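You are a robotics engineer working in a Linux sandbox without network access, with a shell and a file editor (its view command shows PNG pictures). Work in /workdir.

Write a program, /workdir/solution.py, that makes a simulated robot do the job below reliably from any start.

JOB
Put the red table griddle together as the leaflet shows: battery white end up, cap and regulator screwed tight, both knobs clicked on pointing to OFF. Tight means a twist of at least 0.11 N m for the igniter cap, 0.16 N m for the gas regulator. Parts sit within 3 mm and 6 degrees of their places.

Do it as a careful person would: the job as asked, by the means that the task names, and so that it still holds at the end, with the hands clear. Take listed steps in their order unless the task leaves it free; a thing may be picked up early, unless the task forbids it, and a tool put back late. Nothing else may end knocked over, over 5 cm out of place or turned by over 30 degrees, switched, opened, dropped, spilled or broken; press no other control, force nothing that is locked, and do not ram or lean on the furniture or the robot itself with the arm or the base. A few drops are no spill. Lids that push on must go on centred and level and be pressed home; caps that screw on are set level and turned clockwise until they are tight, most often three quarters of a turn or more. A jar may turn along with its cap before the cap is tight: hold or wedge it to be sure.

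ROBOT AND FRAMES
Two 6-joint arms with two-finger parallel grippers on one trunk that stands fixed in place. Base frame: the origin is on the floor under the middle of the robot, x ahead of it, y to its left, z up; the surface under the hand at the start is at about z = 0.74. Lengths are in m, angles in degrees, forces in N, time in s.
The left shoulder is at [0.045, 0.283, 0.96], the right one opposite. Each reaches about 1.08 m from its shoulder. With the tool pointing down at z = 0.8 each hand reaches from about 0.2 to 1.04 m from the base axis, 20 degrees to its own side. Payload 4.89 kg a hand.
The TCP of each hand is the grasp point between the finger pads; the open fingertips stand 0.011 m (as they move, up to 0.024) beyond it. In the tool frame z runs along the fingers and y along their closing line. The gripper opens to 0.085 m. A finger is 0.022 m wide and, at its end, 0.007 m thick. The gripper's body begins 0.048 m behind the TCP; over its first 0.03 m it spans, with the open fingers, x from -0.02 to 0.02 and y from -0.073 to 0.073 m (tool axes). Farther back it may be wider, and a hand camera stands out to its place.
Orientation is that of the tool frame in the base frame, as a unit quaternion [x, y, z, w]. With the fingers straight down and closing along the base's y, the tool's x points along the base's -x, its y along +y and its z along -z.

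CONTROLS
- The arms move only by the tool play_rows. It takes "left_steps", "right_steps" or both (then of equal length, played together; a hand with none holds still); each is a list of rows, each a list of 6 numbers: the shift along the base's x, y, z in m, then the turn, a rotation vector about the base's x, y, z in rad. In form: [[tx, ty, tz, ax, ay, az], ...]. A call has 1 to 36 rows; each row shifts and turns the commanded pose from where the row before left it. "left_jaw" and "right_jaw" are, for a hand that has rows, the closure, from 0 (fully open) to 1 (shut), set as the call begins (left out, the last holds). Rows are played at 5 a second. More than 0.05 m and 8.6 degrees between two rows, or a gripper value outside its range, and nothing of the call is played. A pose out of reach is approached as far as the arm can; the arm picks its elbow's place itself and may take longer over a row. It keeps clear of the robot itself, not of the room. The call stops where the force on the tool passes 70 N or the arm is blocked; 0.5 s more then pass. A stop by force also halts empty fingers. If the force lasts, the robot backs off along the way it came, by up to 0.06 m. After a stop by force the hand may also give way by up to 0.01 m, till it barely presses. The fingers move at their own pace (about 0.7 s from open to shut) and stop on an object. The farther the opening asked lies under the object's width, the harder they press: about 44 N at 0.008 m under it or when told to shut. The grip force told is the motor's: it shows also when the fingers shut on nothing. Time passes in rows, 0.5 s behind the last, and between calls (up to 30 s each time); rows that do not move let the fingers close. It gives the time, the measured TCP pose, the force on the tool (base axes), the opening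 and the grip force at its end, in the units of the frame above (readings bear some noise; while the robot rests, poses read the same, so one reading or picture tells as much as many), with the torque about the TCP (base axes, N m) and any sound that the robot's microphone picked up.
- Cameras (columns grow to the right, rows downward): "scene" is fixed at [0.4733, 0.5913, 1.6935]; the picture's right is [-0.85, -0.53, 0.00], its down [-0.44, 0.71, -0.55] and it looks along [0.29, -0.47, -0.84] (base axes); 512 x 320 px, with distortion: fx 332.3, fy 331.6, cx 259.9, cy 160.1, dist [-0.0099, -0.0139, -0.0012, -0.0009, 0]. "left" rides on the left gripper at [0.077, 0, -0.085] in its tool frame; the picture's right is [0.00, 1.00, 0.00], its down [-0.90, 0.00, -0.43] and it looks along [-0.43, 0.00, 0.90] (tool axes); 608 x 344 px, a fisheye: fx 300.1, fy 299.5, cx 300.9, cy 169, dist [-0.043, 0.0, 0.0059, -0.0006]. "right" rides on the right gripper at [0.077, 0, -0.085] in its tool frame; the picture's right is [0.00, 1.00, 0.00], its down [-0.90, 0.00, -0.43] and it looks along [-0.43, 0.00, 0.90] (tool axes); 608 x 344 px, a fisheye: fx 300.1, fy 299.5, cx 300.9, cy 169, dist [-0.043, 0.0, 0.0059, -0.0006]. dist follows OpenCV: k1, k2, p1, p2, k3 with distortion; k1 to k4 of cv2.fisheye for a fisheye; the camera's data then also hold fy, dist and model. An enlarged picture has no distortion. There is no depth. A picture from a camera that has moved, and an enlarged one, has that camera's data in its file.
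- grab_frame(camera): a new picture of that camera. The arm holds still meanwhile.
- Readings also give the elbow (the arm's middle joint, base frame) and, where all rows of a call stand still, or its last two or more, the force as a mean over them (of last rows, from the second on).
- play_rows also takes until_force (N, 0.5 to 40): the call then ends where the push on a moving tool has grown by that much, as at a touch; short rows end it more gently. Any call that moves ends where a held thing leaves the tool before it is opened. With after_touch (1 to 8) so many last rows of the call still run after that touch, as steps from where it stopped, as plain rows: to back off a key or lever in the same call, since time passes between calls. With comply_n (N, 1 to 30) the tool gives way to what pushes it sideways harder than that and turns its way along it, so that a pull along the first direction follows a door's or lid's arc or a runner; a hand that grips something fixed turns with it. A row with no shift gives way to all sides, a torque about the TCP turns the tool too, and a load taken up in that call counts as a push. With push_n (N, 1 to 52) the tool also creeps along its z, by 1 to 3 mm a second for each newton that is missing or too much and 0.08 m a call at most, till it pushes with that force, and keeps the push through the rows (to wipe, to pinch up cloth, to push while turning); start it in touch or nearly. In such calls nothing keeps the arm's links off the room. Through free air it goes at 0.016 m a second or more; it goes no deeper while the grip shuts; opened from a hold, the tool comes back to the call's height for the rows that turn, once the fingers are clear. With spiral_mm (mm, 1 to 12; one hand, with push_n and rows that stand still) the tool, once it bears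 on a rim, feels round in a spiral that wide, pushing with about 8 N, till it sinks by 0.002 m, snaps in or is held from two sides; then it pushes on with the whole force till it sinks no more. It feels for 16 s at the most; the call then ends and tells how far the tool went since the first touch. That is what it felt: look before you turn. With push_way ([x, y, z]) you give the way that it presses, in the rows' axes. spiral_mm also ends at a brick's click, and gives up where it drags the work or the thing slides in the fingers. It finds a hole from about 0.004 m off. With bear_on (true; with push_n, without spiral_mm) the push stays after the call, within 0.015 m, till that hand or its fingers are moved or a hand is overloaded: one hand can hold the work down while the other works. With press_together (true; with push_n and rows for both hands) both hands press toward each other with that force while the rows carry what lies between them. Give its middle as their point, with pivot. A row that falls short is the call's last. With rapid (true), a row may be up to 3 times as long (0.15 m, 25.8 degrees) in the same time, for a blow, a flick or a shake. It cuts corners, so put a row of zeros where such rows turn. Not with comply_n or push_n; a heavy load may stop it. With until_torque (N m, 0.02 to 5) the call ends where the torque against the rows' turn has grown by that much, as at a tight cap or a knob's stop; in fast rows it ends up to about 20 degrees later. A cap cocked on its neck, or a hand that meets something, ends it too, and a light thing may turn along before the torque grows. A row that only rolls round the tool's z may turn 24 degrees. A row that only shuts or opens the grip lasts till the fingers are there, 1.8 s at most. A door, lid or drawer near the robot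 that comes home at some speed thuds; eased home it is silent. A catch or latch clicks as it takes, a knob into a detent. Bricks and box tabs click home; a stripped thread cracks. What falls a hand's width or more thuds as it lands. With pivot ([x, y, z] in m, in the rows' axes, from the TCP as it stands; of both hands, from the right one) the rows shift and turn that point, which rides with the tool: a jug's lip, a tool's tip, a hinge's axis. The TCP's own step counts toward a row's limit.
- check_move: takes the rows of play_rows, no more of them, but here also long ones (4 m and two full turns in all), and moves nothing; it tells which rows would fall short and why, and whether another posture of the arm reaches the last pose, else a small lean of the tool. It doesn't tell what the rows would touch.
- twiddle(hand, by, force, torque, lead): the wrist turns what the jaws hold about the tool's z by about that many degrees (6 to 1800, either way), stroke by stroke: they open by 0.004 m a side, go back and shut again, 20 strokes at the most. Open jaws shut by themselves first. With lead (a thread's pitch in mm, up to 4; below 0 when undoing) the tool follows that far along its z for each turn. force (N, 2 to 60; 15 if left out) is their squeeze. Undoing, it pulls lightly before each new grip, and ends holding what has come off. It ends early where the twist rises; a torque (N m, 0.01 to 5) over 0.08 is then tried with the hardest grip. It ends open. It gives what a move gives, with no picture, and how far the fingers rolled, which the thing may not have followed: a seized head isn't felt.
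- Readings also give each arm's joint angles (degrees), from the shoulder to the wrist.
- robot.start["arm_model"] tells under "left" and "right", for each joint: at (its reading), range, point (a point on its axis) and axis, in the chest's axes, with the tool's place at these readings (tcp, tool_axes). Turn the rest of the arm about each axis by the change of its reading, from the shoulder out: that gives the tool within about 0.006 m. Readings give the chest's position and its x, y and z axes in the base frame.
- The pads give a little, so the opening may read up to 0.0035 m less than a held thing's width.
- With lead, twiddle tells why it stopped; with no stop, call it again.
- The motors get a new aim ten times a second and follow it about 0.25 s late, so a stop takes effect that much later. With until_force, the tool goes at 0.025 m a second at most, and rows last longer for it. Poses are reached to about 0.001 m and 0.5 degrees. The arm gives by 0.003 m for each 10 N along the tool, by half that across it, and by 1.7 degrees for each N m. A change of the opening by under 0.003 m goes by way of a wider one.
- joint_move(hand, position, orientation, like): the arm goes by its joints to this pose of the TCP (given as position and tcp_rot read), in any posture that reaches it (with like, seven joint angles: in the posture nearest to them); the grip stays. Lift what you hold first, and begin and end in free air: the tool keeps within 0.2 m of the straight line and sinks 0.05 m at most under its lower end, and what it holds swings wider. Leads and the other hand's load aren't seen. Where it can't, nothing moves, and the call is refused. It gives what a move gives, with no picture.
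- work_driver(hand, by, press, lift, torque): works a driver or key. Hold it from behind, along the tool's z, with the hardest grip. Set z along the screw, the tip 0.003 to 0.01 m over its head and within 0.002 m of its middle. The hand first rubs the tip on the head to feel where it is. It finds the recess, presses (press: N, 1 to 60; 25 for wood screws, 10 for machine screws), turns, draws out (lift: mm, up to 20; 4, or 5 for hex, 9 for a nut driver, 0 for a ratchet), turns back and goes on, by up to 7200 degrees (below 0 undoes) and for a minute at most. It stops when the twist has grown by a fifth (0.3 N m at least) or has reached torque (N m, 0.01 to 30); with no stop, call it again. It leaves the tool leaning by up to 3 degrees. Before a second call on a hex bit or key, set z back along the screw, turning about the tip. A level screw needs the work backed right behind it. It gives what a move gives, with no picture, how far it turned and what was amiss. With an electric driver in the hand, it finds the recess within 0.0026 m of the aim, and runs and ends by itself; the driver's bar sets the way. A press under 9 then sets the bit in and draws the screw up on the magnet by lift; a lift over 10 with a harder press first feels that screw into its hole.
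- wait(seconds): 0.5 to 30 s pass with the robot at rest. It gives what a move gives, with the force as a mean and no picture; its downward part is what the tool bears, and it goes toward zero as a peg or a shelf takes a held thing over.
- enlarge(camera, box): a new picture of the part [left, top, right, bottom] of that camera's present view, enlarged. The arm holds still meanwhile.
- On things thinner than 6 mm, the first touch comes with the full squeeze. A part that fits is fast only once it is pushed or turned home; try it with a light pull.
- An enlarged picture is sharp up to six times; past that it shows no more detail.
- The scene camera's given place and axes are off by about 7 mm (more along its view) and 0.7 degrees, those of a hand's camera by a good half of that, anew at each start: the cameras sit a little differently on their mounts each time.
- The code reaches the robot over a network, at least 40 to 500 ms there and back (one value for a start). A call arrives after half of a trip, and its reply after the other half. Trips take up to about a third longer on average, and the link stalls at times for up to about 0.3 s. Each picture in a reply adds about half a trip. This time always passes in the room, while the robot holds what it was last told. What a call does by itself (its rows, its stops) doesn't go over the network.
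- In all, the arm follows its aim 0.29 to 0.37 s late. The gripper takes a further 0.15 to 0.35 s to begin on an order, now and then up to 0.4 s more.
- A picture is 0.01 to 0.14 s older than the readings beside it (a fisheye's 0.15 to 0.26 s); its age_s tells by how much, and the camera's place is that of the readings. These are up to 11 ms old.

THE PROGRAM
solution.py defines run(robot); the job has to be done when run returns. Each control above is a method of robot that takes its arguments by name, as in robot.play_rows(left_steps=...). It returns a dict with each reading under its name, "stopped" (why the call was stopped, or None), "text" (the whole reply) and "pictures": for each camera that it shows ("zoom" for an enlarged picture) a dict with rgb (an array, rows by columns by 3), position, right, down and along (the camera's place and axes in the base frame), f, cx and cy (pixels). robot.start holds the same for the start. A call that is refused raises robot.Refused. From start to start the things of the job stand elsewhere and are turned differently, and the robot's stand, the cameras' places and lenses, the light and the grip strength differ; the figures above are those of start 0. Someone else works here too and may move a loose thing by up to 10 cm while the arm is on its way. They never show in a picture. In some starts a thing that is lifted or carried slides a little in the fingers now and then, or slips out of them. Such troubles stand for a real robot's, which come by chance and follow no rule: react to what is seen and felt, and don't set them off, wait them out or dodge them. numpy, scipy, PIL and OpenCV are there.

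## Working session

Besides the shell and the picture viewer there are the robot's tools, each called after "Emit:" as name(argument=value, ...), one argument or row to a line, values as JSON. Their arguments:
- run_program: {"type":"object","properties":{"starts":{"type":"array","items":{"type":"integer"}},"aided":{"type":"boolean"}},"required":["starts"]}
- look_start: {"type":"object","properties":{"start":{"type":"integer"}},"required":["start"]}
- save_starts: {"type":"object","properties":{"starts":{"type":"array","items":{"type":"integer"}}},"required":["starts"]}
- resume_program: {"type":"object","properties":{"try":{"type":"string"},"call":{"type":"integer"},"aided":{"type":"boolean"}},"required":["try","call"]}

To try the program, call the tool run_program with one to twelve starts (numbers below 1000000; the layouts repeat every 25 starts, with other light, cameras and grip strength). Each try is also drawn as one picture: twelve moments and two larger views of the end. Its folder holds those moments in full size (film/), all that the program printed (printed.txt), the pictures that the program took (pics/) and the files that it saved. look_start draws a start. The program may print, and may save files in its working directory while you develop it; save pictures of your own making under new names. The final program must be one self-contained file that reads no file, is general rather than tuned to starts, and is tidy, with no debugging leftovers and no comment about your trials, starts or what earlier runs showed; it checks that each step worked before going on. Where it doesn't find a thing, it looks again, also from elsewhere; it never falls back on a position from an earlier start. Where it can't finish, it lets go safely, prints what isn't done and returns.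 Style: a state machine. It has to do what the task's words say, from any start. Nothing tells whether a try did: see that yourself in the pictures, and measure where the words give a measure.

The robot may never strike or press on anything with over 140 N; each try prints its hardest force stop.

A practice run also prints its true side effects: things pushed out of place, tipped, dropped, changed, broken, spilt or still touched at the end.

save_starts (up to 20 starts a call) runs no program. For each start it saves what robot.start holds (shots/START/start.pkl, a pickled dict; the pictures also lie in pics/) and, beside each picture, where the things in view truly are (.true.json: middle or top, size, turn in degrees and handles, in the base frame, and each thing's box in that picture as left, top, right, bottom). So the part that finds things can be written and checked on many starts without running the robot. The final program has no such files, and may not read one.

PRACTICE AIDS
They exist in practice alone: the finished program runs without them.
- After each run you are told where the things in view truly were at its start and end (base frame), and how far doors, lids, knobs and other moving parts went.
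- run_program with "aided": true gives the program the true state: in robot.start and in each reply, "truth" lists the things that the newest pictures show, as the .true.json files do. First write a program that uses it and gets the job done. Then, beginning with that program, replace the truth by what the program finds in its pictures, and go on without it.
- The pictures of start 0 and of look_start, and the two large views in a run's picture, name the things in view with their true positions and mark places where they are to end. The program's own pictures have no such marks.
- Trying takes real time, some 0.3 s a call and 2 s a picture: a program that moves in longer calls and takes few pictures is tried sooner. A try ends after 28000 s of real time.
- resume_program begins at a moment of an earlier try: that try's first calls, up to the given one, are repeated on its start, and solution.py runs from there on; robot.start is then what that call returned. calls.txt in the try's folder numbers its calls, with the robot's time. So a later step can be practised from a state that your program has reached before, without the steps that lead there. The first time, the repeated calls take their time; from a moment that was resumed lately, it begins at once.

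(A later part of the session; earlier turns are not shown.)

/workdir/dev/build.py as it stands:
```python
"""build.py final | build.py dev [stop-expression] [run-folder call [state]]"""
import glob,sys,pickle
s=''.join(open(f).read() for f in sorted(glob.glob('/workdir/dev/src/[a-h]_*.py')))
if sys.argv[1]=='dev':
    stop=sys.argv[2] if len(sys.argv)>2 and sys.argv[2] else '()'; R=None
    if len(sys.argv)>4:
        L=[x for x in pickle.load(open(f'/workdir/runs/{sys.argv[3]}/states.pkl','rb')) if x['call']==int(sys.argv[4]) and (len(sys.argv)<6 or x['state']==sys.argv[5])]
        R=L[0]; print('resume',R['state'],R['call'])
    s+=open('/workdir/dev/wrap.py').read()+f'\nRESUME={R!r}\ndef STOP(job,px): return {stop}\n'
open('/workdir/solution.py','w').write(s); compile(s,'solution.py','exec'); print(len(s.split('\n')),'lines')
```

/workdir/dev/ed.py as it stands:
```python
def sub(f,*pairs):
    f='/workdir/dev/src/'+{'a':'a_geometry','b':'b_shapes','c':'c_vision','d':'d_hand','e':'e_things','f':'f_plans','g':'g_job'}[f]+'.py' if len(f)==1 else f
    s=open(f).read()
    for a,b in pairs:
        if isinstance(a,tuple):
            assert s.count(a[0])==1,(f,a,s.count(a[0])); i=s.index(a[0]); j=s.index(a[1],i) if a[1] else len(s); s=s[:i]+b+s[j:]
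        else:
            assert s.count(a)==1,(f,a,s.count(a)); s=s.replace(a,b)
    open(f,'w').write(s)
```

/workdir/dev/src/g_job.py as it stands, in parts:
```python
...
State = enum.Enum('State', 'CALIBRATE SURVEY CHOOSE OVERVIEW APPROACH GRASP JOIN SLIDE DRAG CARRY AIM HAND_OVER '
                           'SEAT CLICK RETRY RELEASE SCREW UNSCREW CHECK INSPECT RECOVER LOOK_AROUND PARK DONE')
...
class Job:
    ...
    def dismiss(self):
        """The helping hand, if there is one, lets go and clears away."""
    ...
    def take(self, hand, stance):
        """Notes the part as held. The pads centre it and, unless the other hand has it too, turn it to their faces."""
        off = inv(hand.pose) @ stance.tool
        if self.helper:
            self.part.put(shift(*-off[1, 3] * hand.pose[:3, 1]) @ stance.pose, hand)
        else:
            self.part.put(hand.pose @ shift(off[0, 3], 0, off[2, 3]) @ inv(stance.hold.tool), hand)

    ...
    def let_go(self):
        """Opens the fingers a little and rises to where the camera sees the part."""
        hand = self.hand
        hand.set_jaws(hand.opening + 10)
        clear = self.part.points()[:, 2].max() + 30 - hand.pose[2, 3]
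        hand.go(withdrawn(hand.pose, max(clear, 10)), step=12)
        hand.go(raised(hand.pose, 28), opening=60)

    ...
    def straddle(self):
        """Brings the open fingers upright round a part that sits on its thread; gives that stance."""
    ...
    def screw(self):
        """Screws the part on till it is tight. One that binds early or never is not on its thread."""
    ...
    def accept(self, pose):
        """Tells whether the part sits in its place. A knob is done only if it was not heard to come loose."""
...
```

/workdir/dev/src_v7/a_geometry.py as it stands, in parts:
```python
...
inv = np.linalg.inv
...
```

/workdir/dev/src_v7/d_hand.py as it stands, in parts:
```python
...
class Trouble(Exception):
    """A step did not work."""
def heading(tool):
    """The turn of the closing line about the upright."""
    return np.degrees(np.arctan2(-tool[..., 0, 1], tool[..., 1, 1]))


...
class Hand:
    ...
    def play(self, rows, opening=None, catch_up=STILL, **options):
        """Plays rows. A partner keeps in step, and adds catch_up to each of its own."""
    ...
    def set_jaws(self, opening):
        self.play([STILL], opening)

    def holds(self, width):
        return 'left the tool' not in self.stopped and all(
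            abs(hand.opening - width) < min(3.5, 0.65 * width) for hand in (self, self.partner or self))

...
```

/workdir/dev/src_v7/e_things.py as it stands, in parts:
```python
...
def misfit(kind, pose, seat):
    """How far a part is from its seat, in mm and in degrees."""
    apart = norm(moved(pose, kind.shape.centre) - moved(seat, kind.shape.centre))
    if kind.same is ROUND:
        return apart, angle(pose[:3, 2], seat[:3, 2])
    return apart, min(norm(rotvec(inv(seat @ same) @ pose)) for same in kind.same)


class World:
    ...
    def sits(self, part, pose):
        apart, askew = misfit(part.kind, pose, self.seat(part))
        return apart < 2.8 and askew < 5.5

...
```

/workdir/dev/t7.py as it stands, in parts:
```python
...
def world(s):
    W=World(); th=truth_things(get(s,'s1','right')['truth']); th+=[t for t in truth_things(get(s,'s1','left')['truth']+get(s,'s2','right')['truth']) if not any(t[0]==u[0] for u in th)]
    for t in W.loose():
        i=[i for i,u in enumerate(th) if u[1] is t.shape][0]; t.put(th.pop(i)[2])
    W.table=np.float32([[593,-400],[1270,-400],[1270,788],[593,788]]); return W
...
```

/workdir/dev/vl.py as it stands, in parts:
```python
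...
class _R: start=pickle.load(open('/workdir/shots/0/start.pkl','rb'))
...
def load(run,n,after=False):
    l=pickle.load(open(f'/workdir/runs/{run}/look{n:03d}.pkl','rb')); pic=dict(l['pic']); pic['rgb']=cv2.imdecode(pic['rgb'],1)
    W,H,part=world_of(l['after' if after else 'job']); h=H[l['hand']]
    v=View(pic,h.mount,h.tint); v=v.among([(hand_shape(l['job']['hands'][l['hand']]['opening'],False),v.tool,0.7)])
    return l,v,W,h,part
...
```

Emit:
run_program(
  starts=[125,128],
  aided=true,
)

```text
start 125: the program ran to its end; ended at 300 s after 74 calls; force stops 0; side effects: none; picture: runs/034_start125/film.png
truly, at the start (base frame, m): table griddle body middle [0.84, 0.076, 0.781], turned -87.0 degrees; burner tube middle [0.78, -0.115, 0.749], turned -90.0 degrees; burner tube middle [0.774, -0.185, 0.749], turned -92.0 degrees; igniter battery middle [0.899, -0.192, 0.771], turned -94.0 degrees; short wind guard middle [0.886, 0.366, 0.772], turned -93.0 degrees; short wind guard middle [0.926, 0.364, 0.772], turned -93.0 degrees; long wind guard middle [0.966, 0.361, 0.772], turned -93.0 degrees; drip cup middle [1.0, -0.214, 0.76], turned -90.0 degrees; small cooking plate middle [0.736, 0.441, 0.759], turned -93.0 degrees; control knob middle [0.787, -0.248, 0.75], turned -86.0 degrees; control knob middle [0.731, -0.345, 0.75], turned -88.0 degrees; igniter cap middle [0.94, -0.247, 0.75], turned -98.0 degrees; gas regulator middle [0.937, -0.323, 0.765], turned -85.0 degrees; orange napkin middle [0.725, -0.641, 0.746]; battery holder middle [0.899, -0.192, 0.75], turned -94.0 degrees; blue tea towel middle [0.922, -0.641, 0.749]
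truly, at the end (base frame, m): table griddle body middle [0.839, 0.076, 0.781], turned -87.0 degrees; burner tube middle [0.78, -0.115, 0.749], turned -90.0 degrees; burner tube middle [0.774, -0.185, 0.749], turned -92.0 degrees; igniter battery middle [0.712, 0.178, 0.781], turned -95.0 degrees; short wind guard middle [0.886, 0.366, 0.772], turned -93.0 degrees; short wind guard middle [0.926, 0.364, 0.772], turned -93.0 degrees; long wind guard middle [0.966, 0.361, 0.772], turned -93.0 degrees; drip cup middle [1.0, -0.214, 0.76], turned -90.0 degrees; small cooking plate middle [0.736, 0.441, 0.759], turned -93.0 degrees; control knob middle [0.787, -0.248, 0.75], turned -86.0 degrees; control knob middle [0.731, -0.345, 0.75], turned -88.0 degrees; igniter cap middle [0.712, 0.179, 0.802], turned 68.0 degrees; gas regulator middle [0.937, -0.323, 0.765], turned -85.0 degrees; folded grey t-shirt middle [0.443, 0.774, 0.771], turned 1.0 degrees; folded grey t-shirt middle [0.439, 0.783, 0.75], turned -1.0 degrees; guard block middle [0.926, 0.364, 0.75], turned -93.0 degrees
# 62 UNSCREW: the igniter cap does not come off its thread
# 65 LOOK_AROUND: the right hand fell short: out of reach
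# 68 LOOK_AROUND: the right hand fell short: out of reach
# 71 LOOK_AROUND: the right hand fell short: out of reach
# 74 LOOK_AROUND: the right hand fell short: out of reach
STOP at RECOVER 74
Not done: igniter cap, gas regulator
clock 300.2 calls 74 cpu 45

start 128: the program ran to its end; ended at 342 s after 93 calls; force stops 0; side effects: none; picture: runs/034_start128/film.png
truly, at the start (base frame, m): table griddle body middle [0.859, 0.101, 0.781], turned -87.0 degrees; burner tube middle [0.727, -0.089, 0.749], turned -87.0 degrees; burner tube middle [0.72, -0.152, 0.749], turned -93.0 degrees; igniter battery middle [0.901, -0.153, 0.771], turned -66.0 degrees; short wind guard middle [0.938, 0.428, 0.772], turned -96.0 degrees; short wind guard middle [0.978, 0.424, 0.772], turned -96.0 degrees; long wind guard middle [1.018, 0.42, 0.772], turned -96.0 degrees; drip cup middle [1.023, -0.165, 0.76], turned -100.0 degrees; small cooking plate middle [0.735, 0.428, 0.759], turned -97.0 degrees; control knob middle [0.693, -0.213, 0.75], turned -56.0 degrees; control knob middle [0.774, -0.351, 0.75], turned -113.0 degrees; igniter cap middle [0.758, -0.267, 0.75], turned -115.0 degrees; gas regulator middle [0.867, -0.345, 0.765], turned -95.0 degrees; battery holder middle [0.901, -0.153, 0.75], turned -66.0 degrees
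truly, at the end (base frame, m): table griddle body middle [0.824, 0.102, 0.781], turned -87.0 degrees; burner tube middle [0.727, -0.089, 0.749], turned -87.0 degrees; burner tube middle [0.72, -0.152, 0.749], turned -93.0 degrees; igniter battery middle [0.697, 0.206, 0.781], turned -60.0 degrees; short wind guard middle [0.938, 0.428, 0.772], turned -96.0 degrees; short wind guard middle [0.978, 0.424, 0.772], turned -96.0 degrees; long wind guard middle [1.018, 0.42, 0.772], turned -96.0 degrees; drip cup middle [1.023, -0.165, 0.76], turned -100.0 degrees; small cooking plate middle [0.735, 0.428, 0.759], turned -97.0 degrees; control knob middle [0.693, -0.213, 0.75], turned -56.0 degrees; control knob middle [0.774, -0.351, 0.75], turned -113.0 degrees; igniter cap middle [0.697, 0.206, 0.802], turned 27.0 degrees; gas regulator middle [0.867, -0.345, 0.765], turned -95.0 degrees; folded grey t-shirt middle [0.443, 0.774, 0.771], turned 1.0 degrees; folded grey t-shirt middle [0.439, 0.783, 0.75], turned -1.0 degrees; battery holder middle [0.901, -0.153, 0.75], turned -66.0 degrees
# 81 UNSCREW: the igniter cap does not come off its thread
# 84 LOOK_AROUND: the right hand fell short: out of reach
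# 87 LOOK_AROUND: the right hand fell short: out of reach
# 90 LOOK_AROUND: the right hand fell short: out of reach
# 93 LOOK_AROUND: the right hand fell short: out of reach
STOP at RECOVER 93
Not done: igniter cap, gas regulator
clock 342.2 calls 93 cpu 50
```

```bash
cd /workdir/dev; sed -n '/^SCREW/,$p' ../runs/034_start125/log.txt | cut -c1-520; sed -n '/^UNSCREW/,$p' ../runs/034_start128/log.txt | cut -c1-520 | head -14; tail -16 ../runs/034_start125/calls.txt | cut -c1-200
```

```text
SCREW #47 igniter cap 
   #48 t=111 r play n=1 {'right_jaw': 0.55} p=[712.4 178.8 820.1] F=[-1.0, 0.2, -0.6] w=38.4 g=0.0 
   #49 t=112 r play n=1  p=[712.3 178.3 821.5] F=[0.4, -0.2, 0.0] w=38.4 g=0.1 
   #50 t=113 r play n=1  p=[710.8 179.2 820.4] F=[-0.9, -0.1, 0.5] w=38.4 g=0.1 
   #51 t=114 r play n=1  p=[712.2 179.2 820.4] F=[0.3, -1.0, -0.9] w=38.4 g=0.0 
   #52 t=181 r twid n=0 {'by': 1080, 'torque': 0.22, 'lead': 2} p=[712.2 178.9 816.2] F=[0.4, 0.1, 0.6] w=41.1 g=0.0 ['fingers rolled: 1040.0', 'strokes: 7']
   #53 t=204 r twid n=0 {'by': 1080, 'torque': 0.22, 'lead': 2} p=[712.  178.7 816.2] F=[0.4, 0.0, -0.5] w=41.1 g=0.0 ['fingers rolled: 39.0', 'strokes: 2', 'stopped: the twist at the wrist rose to the torque asked for']
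   #54 t=206 r play n=1 {'right_jaw': 0.4} p=[712.  178.7 816.2] F=[-0.6, -0.1, 0.8] w=51.1 g=0.0 
   #55 t=207 r play n=2  p=[711.2 180.4 839. ] F=[0.4, 0.2, 0.0] w=51.1 g=0.0 
   #56 t=208 r play n=1 {'right_jaw': 0.29} p=[711.9 179.1 865. ] F=[-0.2, 0.1, 0.5] w=60.5 g=0.0 
UNSCREW #56 igniter cap 
   #57 t=210 r play n=6 {'right_jaw': 0.55} p=[711.3 179.5 892.2] F=[-0.2, -0.1, 0.2] w=38.3 g=0.0 
   #58 t=211 r play n=1 {'right_jaw': 0.55} p=[711.3 179.5 892. ] F=[-0.1, -0.3, 0.5] w=38.3 g=0.0 
   #59 t=213 r play n=8  p=[712.7 179.6 822.2] F=[0.3, 0.1, 0.1] w=38.3 g=0.0 
   #60 t=214 r play n=1  p=[713.  179.6 820.9] F=[0.1, -0.1, -0.2] w=38.3 g=0.0 
   #61 t=215 r play n=1  p=[711.9 179.2 821. ] F=[-0.6, 0.7, 0.0] w=38.3 g=0.0 
   #62 t=285 r twid n=0 {'by': -1800, 'torque': 0.44, 'lead': -2} p=[712.4 178.9 824.9] F=[0.2, 0.5, -0.9] w=41.8 g=0.1 ['fingers rolled: -890.0', 'strokes: 6']
!!! TROUBLE the igniter cap does not come off its thread
RECOVER #62 igniter cap 
   #63 t=287 r play n=1 {'right_jaw': 0.39} p=[712.4 178.9 824.9] F=[-0.1, 1.0, 0.2] w=52.6 g=0.1 
   #64 t=288 r play n=4  p=[711.8 178.  871.7] F=[0.3, 0.4, 0.0] w=52.6 g=0.1 
LOOK_AROUND #64 igniter cap 
   #65 t=290 r play n=25  p=[691.4 100.2 891.4] F=[-0.9, 0.4, 0.0] w=52.6 g=0.0 ['right hand out of reach, approached as far as the arm can: row 3 (row 3: joint 6 at its end (1 is at the shoulder); short by 0.013 m and 3.0 degrees)']
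!!! TROUBLE the right hand fell short: out of reach
RECOVER #65 igniter cap 
   #66 t=291 r play n=1 {'right_jaw': 0.26} p=[691.4 100.3 891.4] F=[-0.2, -0.5, -0.6] w=62.5 g=0.0 
   #67 t=292 r play n=2  p=[691.6 101.6 916.3] F=[-0.1, -0.3, -0.5] w=62.5 g=0.2 
LOOK_AROUND #67 igniter cap 
   #68 t=293 r play n=23  p=[691.1 100.2 916.6] F=[0.2, 0.1, 0.9] w=62.5 g=0.1 ['right hand out of reach, approached as far as the arm can: row 1 (row 1: joint 6 at its end (1 is at the shoulder); short by 0.029 m and 7.0 degrees)']
!!! TROUBLE the right hand fell short: out of reach
RECOVER #68 igniter cap 
   #69 t=294 r play n=1 {'right_jaw': 0.15} p=[691.1 100.2 916.7] F=[-0.2, 0.2, -0.4] w=72.6 g=0.0 
   #70 t=295 r play n=2  p=[690.5 102.  941.5] F=[-0.2, 0.8, 0.3] w=72.6 g=0.0 
LOOK_AROUND #70 igniter cap 
   #71 t=296 r play n=23  p=[689.7 100.2 941.5] F=[0.1, 0.4, 0.3] w=72.6 g=0.0 ['right hand out of reach, approached as far as the arm can: row 1 (row 1: joint 6 at its end (1 is at the shoulder); short by 0.027 m and 7.0 degrees)']
!!! TROUBLE the right hand fell short: out of reach
RECOVER #71 igniter cap 
   #72 t=298 r play n=1 {'right_jaw': 0.03} p=[689.7 100.2 941.5] F=[-0.7, 0.1, 0.6] w=83.0 g=0.0 
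   #73 t=299 r play n=2  p=[689.6 100.2 967. ] F=[-0.3, -0.3, 0.0] w=83.7 g=0.1 
LOOK_AROUND #73 igniter cap 
   #74 t=300 r play n=23  p=[688.8  99.3 966.6] F=[-0.6, 0.1, -0.2] w=83.7 g=0.1 ['right hand out of reach, approached as far as the arm can: row 1 (row 1: joint 6 at its end (1 is at the shoulder); short by 0.027 m and 7.0 degrees)']
!!! TROUBLE the right hand fell short: out of reach
UNSCREW #76 igniter cap 
   #77 t=254 r play n=5 {'right_jaw': 0.55} p=[697.9 206.4 890.5] F=[0.5, -0.4, 0.0] w=38.0 g=0.1 
   #78 t=255 r play n=1 {'right_jaw': 0.55} p=[697.6 206.5 890.7] F=[-0.2, 0.2, 0.3] w=38.0 g=0.1 
   #79 t=258 r play n=8  p=[697.6 203.6 820.6] F=[-0.1, 0.5, -0.1] w=38.0 g=0.0 
   #80 t=258 r play n=1  p=[697.4 205.8 820.2] F=[0.0, -1.2, 0.2] w=38.0 g=0.0 
   #81 t=328 r twid n=0 {'by': -1800, 'torque': 0.44, 'lead': -2} p=[696.7 205.3 824.5] F=[0.0, -0.8, 0.3] w=41.3 g=0.0 ['fingers rolled: -890.0', 'strokes: 6']
!!! TROUBLE the igniter cap does not come off its thread
RECOVER #81 igniter cap 
   #82 t=329 r play n=1 {'right_jaw': 0.4} p=[696.7 205.3 824.5] F=[-0.1, 0.7, 0.7] w=51.3 g=0.1 
   #83 t=330 r play n=4  p=[696.9 203.9 870.2] F=[0.1, -0.3, 0.6] w=51.3 g=0.0 
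LOOK_AROUND #83 igniter cap 
   #84 t=332 r play n=25  p=[677.6 117.5 889.8] F=[0.0, -0.7, 0.0] w=51.3 g=0.0 ['right hand out of reach, approached as far as the arm can: row 3 (row 3: joint 6 at its end (1 is at the shoulder); short by 0.006 m and 2.0 degrees)']
!!! TROUBLE the right hand fell short: out of reach
RECOVER #84 igniter cap 
59 213.4 s play_rows
60 214.3 s play_rows
61 215.2 s play_rows
62 285.2 s twiddle
63 286.6 s play_rows
64 288.1 s play_rows
65 289.6 s play_rows
66 290.9 s play_rows
67 292.0 s play_rows
68 293.0 s play_rows
69 294.3 s play_rows
70 295.4 s play_rows
71 296.4 s play_rows
72 298.1 s play_rows
73 299.2 s play_rows
74 300.2 s play_rows
```

View /workdir/runs/034_start125/film.png

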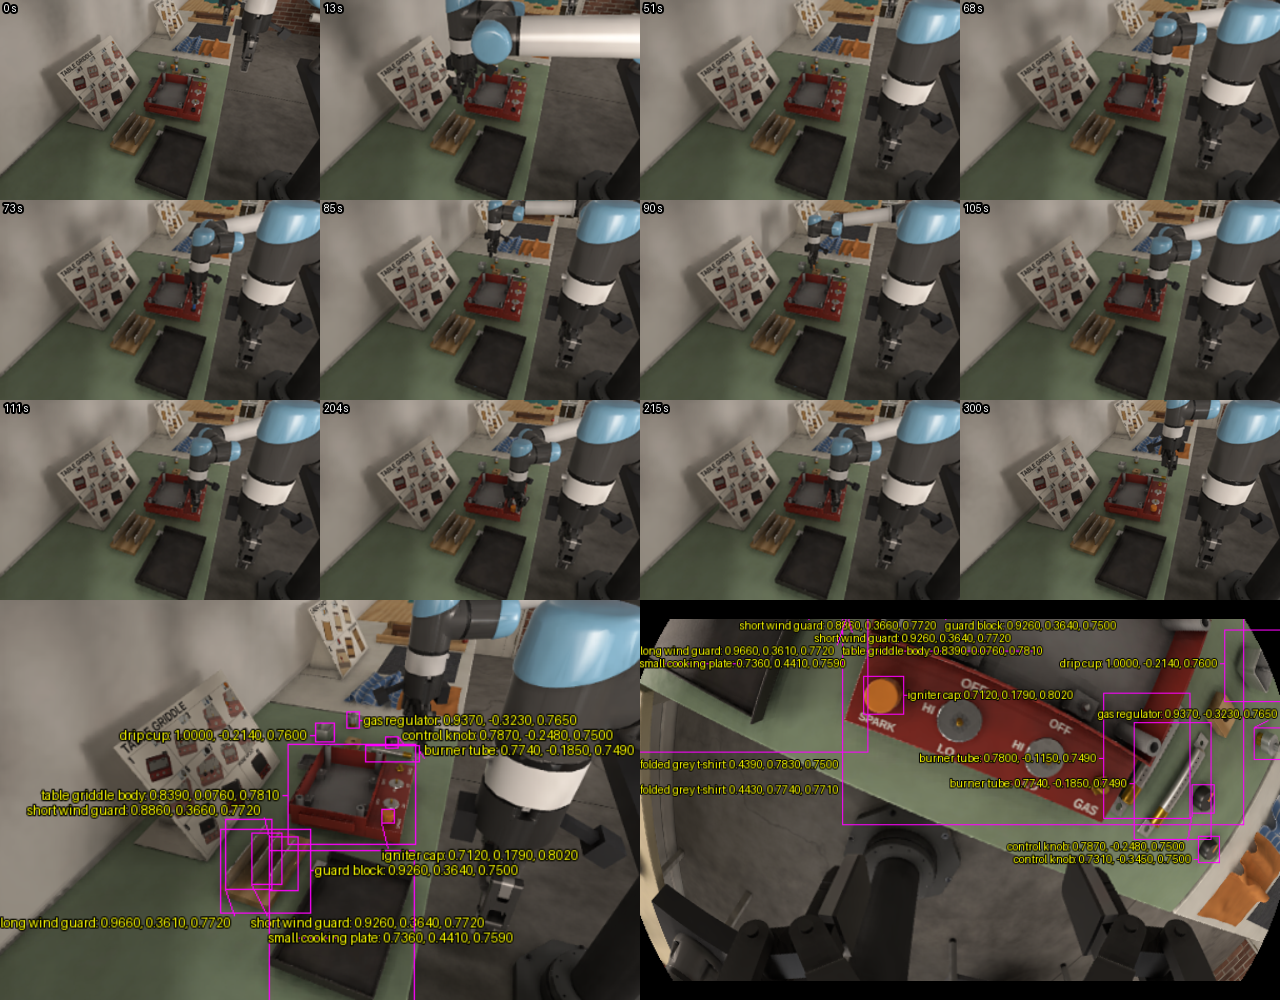

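```bash
cd /workdir/dev; cat > t31.py <<'E'
from vl import *
from vl import _R
print(_R.start['arm_model']['right']['range'],_R.start['arm_model']['left']['range'],[k for k in _R.start if 'joint' in k])
def H(x): return heading(np.array(x['job']['hands'][x['job']['hand']]['reading'][1]))
out=[]
for f in sorted(glob.glob('/workdir/runs/0[23]*/states.pkl')):
    S=pickle.load(open(f,'rb'))
    for a,b in zip(S,S[1:]):
        if a['state'] in('SCREW','UNSCREW'): out.append((f.split('/')[-2][:3]+':'+f.split('start')[-1].split('/')[0],a['state'][0],a['job']['part'],a['job']['hand'][0],round(H(a)),round(H(b))))
for k in (6,7):
  for h in 'lr': print(k,h,[(o[0],o[1],o[4],o[5]) if abs(o[5])>150 or o[1]=='U' else (o[4],o[5]) for o in out if o[2]==k and o[3]==h])
E
python t31.py; grep -h "twid" ../runs/03[23]*/log.txt | sed 's/.*lead/lead/; s/p=.*g=...//' | sort | uniq -c | sort -k3,3 -k6n | cut -c1-110
```

```text
[[-170.0, 170.0], [-95.0, 112.0], [0.0, 0.0], [2.0, 164.0], [-66.0, 273.0], [-170.0, 170.0], [-175.0, 175.0]] [[-170.0, 170.0], [-95.0, 112.0], [0.0, 0.0], [2.0, 164.0], [-66.0, 273.0], [-170.0, 170.0], [-175.0, 175.0]] ['left_joint angles', 'right_joint angles']
      2 lead': 1.5}  ['fingers rolled: 381.0', 'strokes: 6', 'stopped: the twist at the wrist rose to the torq
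      1 lead': 1.5}  ['fingers rolled: 382.0', 'strokes: 5', 'stopped: the twist at the wrist rose to the torq
      1 lead': 1.5}  ['fingers rolled: 382.0', 'strokes: 6', 'stopped: the twist at the wrist rose to the torq
      1 lead': 1.5}  ['fingers rolled: 383.0', 'strokes: 6', 'stopped: the twist at the wrist rose to the torq
      3 lead': 1.5}  ['fingers rolled: 383.0', 'strokes: 5', 'stopped: the twist at the wrist rose to the torq
      3 lead': 1.5}  ['fingers rolled: 384.0', 'strokes: 5', 'stopped: the twist at the wrist rose to the torq
      1 lead': 1.5}  ['fingers rolled: 385.0', 'strokes: 5', 'stopped: the twist at the wrist rose to the torq
      2 lead': 1.5}  ['fingers rolled: 387.0', 'strokes: 5', 'stopped: the twist at the wrist rose to the torq
      1 lead': 1.5}  ['fingers rolled: 391.0', 'strokes: 5', 'stopped: the twist at the wrist rose to the torq
      8 lead': 1.5}  ['fingers rolled: 1040.0', 'strokes: 7']
      7 lead': 1.5}  ['fingers rolled: 1050.0', 'strokes: 7']
      2 lead': 2}  ['fingers rolled: 61.0', 'strokes: 3', 'stopped: the twist at the wrist rose to the torque 
      2 lead': 2}  ['fingers rolled: 62.0', 'strokes: 3', 'stopped: the twist at the wrist rose to the torque 
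      3 lead': 2}  ['fingers rolled: 78.0', 'strokes: 3', 'stopped: the twist at the wrist rose to the torque 
      1 lead': 2}  ['fingers rolled: 79.0', 'strokes: 3', 'stopped: the twist at the wrist rose to the torque 
      3 lead': 2}  ['fingers rolled: 80.0', 'strokes: 3', 'stopped: the twist at the wrist rose to the torque 
      3 lead': 2}  ['fingers rolled: 81.0', 'strokes: 3', 'stopped: the twist at the wrist rose to the torque 
      1 lead': 2}  ['fingers rolled: 127.0', 'strokes: 3', 'stopped: the twist at the wrist rose to the torque
      1 lead': 2}  ['fingers rolled: 950.0', 'strokes: 6']
      2 lead': 2}  ['fingers rolled: 1020.0', 'strokes: 7']
     12 lead': 2}  ['fingers rolled: 1030.0', 'strokes: 7']Traceback (most recent call last):
  File "/workdir/dev/t31.py", line 7, in <module>
    S=pickle.load(open(f,'rb'))
EOFError: Ran out of input
```

```bash
cd /workdir/dev; sed -i "s/    S=pickle.load(open(f,'rb'))/    try: S=pickle.load(open(f,'rb'))\n    except Exception: continue/" t31.py; python t31.py
```

```text
[[-170.0, 170.0], [-95.0, 112.0], [0.0, 0.0], [2.0, 164.0], [-66.0, 273.0], [-170.0, 170.0], [-175.0, 175.0]] [[-170.0, 170.0], [-95.0, 112.0], [0.0, 0.0], [2.0, 164.0], [-66.0, 273.0], [-170.0, 170.0], [-175.0, 175.0]] ['left_joint angles', 'right_joint angles']
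6 l []
6 r [(13, -20), (17, -15), (18, -23), (14, -16), (16, -16), (14, -17), (18, -12), (13, -19), (16, -15), (18, -11), (14, -18), (9, -24), (13, -20), (14, -17), (15, -4), (11, -9), (14, -6), (20, -13), (18, -15), (18, -14), (16, -14), (14, -19), (13, -18), (14, -13), (18, -16), (16, -20), (8, -24), (7, -31), (13, -17), (16, -18), (16, -17), (-62, -32), (18, 58), ('034:125', 'U', 58, -172), (18, -14), ('034:128', 'U', -14, -172)]
7 l []
7 r [(14, -9), (17, 7), (18, 8), (14, 46), (16, 1), (14, 5), (18, 6), (14, 124), (16, 7), (18, 7), (15, 5), (9, 1), (13, 3), (14, 4), (16, -5), (11, -9), (13, -6), (19, -3), (18, 11), (18, 10), (16, 7), (15, 7), (14, 4), (14, 7), (18, 5), (14, 5), (9, -3), (9, -5), (14, 1), (17, 0), (16, 11), (13, 0)]
```

```bash
cd /workdir/dev; python - <<'E'
from ed import sub
sub('e',("""        self.home, self.done, self.attempts, self.rolled = None, False, 0, 0.0
""","""        self.home, self.done, self.attempts = None, False, 0
        self.rolled, self.tight = 0.0, False    # on its thread
"""))
sub('g',("""        if part.base is world.body and part.kind.lead:
            return State.SCREW
        if not part.kind.clicks and not part.kind.lead and world.sits(part, part.pose):
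""","""        if not part.kind.clicks and world.sits(part, part.pose):
"""),("""        if part.kind.lead:
            return State.SCREW
        self.dismiss()
""","""        if part.kind.lead:
            part.rolled, part.tight = 0.0, False
            return State.SCREW
        self.dismiss()
"""),("""            tight = 'torque asked for' in hand.text
            if tight or part.rolled > 2500:
                break
        self.let_go()
        if tight and part.rolled > 540:
            return State.CHECK
        return State.UNSCREW
""","""            binds = 'torque asked for' in hand.text
            part.tight = binds and part.rolled > 540
            if binds or part.rolled > 2500:
                break
        self.let_go()
        return State.CHECK if part.tight else State.UNSCREW
"""),(("""        part, stance = self.part, self.straddle()
""","""        return State.RETRY

    def measure"""),"""        part, stance = self.part, self.straddle()
        hand, width = stance.hand, stance.hold.width
        part.rolled, part.tight, self.taken_from = 0.0, False, None
        for _ in range(3):
            if not hand.holds(width):
                hand.screw(-900, torque=2 * part.kind.twist, lead=-part.kind.lead)
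        hand.play([[0, 0, 0.002, 0, 0, -0.14]] * 6)     # up, and back from the wrist's end stop
        if not hand.holds(width):
            raise Trouble(f'the {part.kind.name} does not come off its thread')
        hand.set_jaws(0)
        self.take(hand, replace(stance, pose=hand.pose @ inv(stance.hold.tool)))
"""),("""        if self.accept(pose):
            return State.CHOOSE
        if part.kind.lead and pose is not None and misfit(part.kind, pose, part.pose)[0] < 12:
            return State.UNSCREW
""","""        on_thread = part.kind.lead and pose is not None and misfit(part.kind, pose, part.pose)[0] < 12
        if on_thread and not part.tight:
            return State.SCREW
        if self.accept(pose):
            return State.CHOOSE
        if on_thread:
            return State.UNSCREW
"""))
E
sed -n '/def screw/,/def accept/p' src/g_job.py; python build.py dev "list(State.__members__) if job.troubles>4 or px.n>250 else (('ONLY',2,3,4),'UNDO')"
```

```text
    def screw(self):
        """Screws the part on till it is tight. One that binds early or never is not on its thread."""
        hand, part, kind = self.straddle().hand, self.part, self.part.kind
        for _ in range(3):
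            part.rolled += hand.screw(1080, torque=kind.twist, lead=kind.lead)
            binds = 'torque asked for' in hand.text
            part.tight = binds and part.rolled > 540
            if binds or part.rolled > 2500:
                break
        self.let_go()
        return State.CHECK if part.tight else State.UNSCREW

    def unscrew(self):
        """Takes the part off its thread, to set it anew."""
        part, stance = self.part, self.straddle()
        hand, width = stance.hand, stance.hold.width
        part.rolled, part.tight, self.taken_from = 0.0, False, None
        for _ in range(3):
            if not hand.holds(width):
                hand.screw(-900, torque=2 * part.kind.twist, lead=-part.kind.lead)
        hand.play([[0, 0, 0.002, 0, 0, -0.14]] * 6)     # up, and back from the wrist's end stop
        if not hand.holds(width):
            raise Trouble(f'the {part.kind.name} does not come off its thread')
        hand.set_jaws(0)
        self.take(hand, replace(stance, pose=hand.pose @ inv(stance.hold.tool)))
        return State.RETRY

    def measure(self, views, spread):
        """Where the part is seen near its seat, or None."""
        self.refind(self.world.body, views)
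        merit, pose = self.world.confirm(self.part, views, spread)
        return pointed(self.part.kind, pose, views) if merit > LIKELY else None

    def accept(self, pose):
2466 lines
```

Emit:
run_program(
  starts=[129,130],
  aided=true,
)

```text
start 129: the program ran to its end; ended at 1022 s after 136 calls; force stops 0; side effects: none; picture: runs/035_start129/film.png
truly, at the start (base frame, m): table griddle body middle [0.779, 0.079, 0.781], turned -87.0 degrees; burner tube middle [0.804, -0.118, 0.749], turned -94.0 degrees; burner tube middle [0.74, -0.182, 0.749], turned -90.0 degrees; igniter battery middle [0.94, -0.173, 0.771], turned -90.0 degrees; short wind guard middle [0.92, 0.435, 0.772], turned -106.0 degrees; short wind guard middle [0.958, 0.424, 0.772], turned -106.0 degrees; long wind guard middle [0.996, 0.413, 0.772], turned -106.0 degrees; drip cup middle [0.976, -0.279, 0.76], turned -109.0 degrees; small cooking plate middle [0.748, 0.407, 0.759], turned -89.0 degrees; control knob middle [0.674, -0.261, 0.75], turned -69.0 degrees; control knob middle [0.735, -0.33, 0.75], turned -85.0 degrees; igniter cap middle [0.872, -0.171, 0.75], turned -69.0 degrees; gas regulator middle [0.897, -0.312, 0.765], turned -97.0 degrees
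truly, at the end (base frame, m): table griddle body middle [0.779, 0.078, 0.781], turned -87.0 degrees; burner tube middle [0.804, -0.118, 0.749], turned -94.0 degrees; burner tube middle [0.74, -0.182, 0.749], turned -90.0 degrees; igniter battery middle [0.651, 0.181, 0.781], turned -79.0 degrees; short wind guard middle [0.92, 0.435, 0.772], turned -106.0 degrees; short wind guard middle [0.958, 0.424, 0.772], turned -106.0 degrees; long wind guard middle [0.996, 0.413, 0.772], turned -106.0 degrees; drip cup middle [0.976, -0.279, 0.76], turned -109.0 degrees; small cooking plate middle [0.748, 0.407, 0.759], turned -89.0 degrees; control knob middle [0.674, -0.261, 0.75], turned -69.0 degrees; control knob middle [0.735, -0.33, 0.75], turned -85.0 degrees; igniter cap middle [0.652, 0.181, 0.798], turned -146.0 degrees; gas regulator middle [0.664, -0.038, 0.815], turned -80.0 degrees; orange napkin middle [0.725, -0.641, 0.746]; folded grey t-shirt middle [0.443, 0.774, 0.771], turned 1.0 degrees; folded grey t-shirt middle [0.439, 0.783, 0.75], turned -1.0 degrees
# 79 APPROACH: the gas regulator is not where it was
The griddle is put together.
clock 1021.7 calls 136 cpu 64

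start 130: the program ran to its end; ended at 870 s after 141 calls; force stops 0; side effects: none; picture: runs/035_start130/film.png
truly, at the start (base frame, m): table griddle body middle [0.799, 0.092, 0.781], turned -91.0 degrees; burner tube middle [0.763, -0.119, 0.749], turned -89.0 degrees; burner tube middle [0.758, -0.172, 0.749], turned -89.0 degrees; igniter battery middle [0.907, -0.187, 0.771], turned -94.0 degrees; short wind guard middle [0.922, 0.411, 0.772], turned -103.0 degrees; short wind guard middle [0.961, 0.403, 0.772], turned -103.0 degrees; long wind guard middle [1.001, 0.394, 0.772], turned -103.0 degrees; drip cup middle [0.999, -0.168, 0.76], turned -73.0 degrees; small cooking plate middle [0.74, 0.437, 0.759], turned -92.0 degrees; control knob middle [0.755, -0.24, 0.75], turned -38.0 degrees; control knob middle [0.643, -0.231, 0.75], turned -110.0 degrees; igniter cap middle [0.848, -0.24, 0.75], turned -113.0 degrees; gas regulator middle [0.862, -0.324, 0.765], turned -107.0 degrees; guard block middle [0.961, 0.403, 0.75], turned -103.0 degrees; battery holder middle [0.907, -0.187, 0.75], turned -94.0 degrees
truly, at the end (base frame, m): table griddle body middle [0.798, 0.092, 0.781], turned -91.0 degrees; burner tube middle [0.763, -0.119, 0.749], turned -89.0 degrees; burner tube middle [0.758, -0.172, 0.749], turned -89.0 degrees; igniter battery middle [0.678, 0.203, 0.781], turned -99.0 degrees; short wind guard middle [0.922, 0.411, 0.772], turned -103.0 degrees; short wind guard middle [0.961, 0.403, 0.772], turned -103.0 degrees; long wind guard middle [1.001, 0.394, 0.772], turned -103.0 degrees; drip cup middle [0.999, -0.168, 0.76], turned -73.0 degrees; small cooking plate middle [0.74, 0.437, 0.759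], turned -92.0 degrees; control knob middle [0.755, -0.24, 0.75], turned -38.0 degrees; control knob middle [0.643, -0.231, 0.75], turned -110.0 degrees; igniter cap middle [0.678, 0.204, 0.798], turned -171.0 degrees; gas regulator middle [0.676, -0.016, 0.815], turned -110.0 degrees; folded grey t-shirt middle [0.443, 0.774, 0.771], turned 1.0 degrees; orange napkin middle [0.725, -0.641, 0.746]; folded grey t-shirt middle [0.439, 0.783, 0.75], turned -1.0 degrees
The griddle is put together.
clock 869.6 calls 141 cpu 61
```

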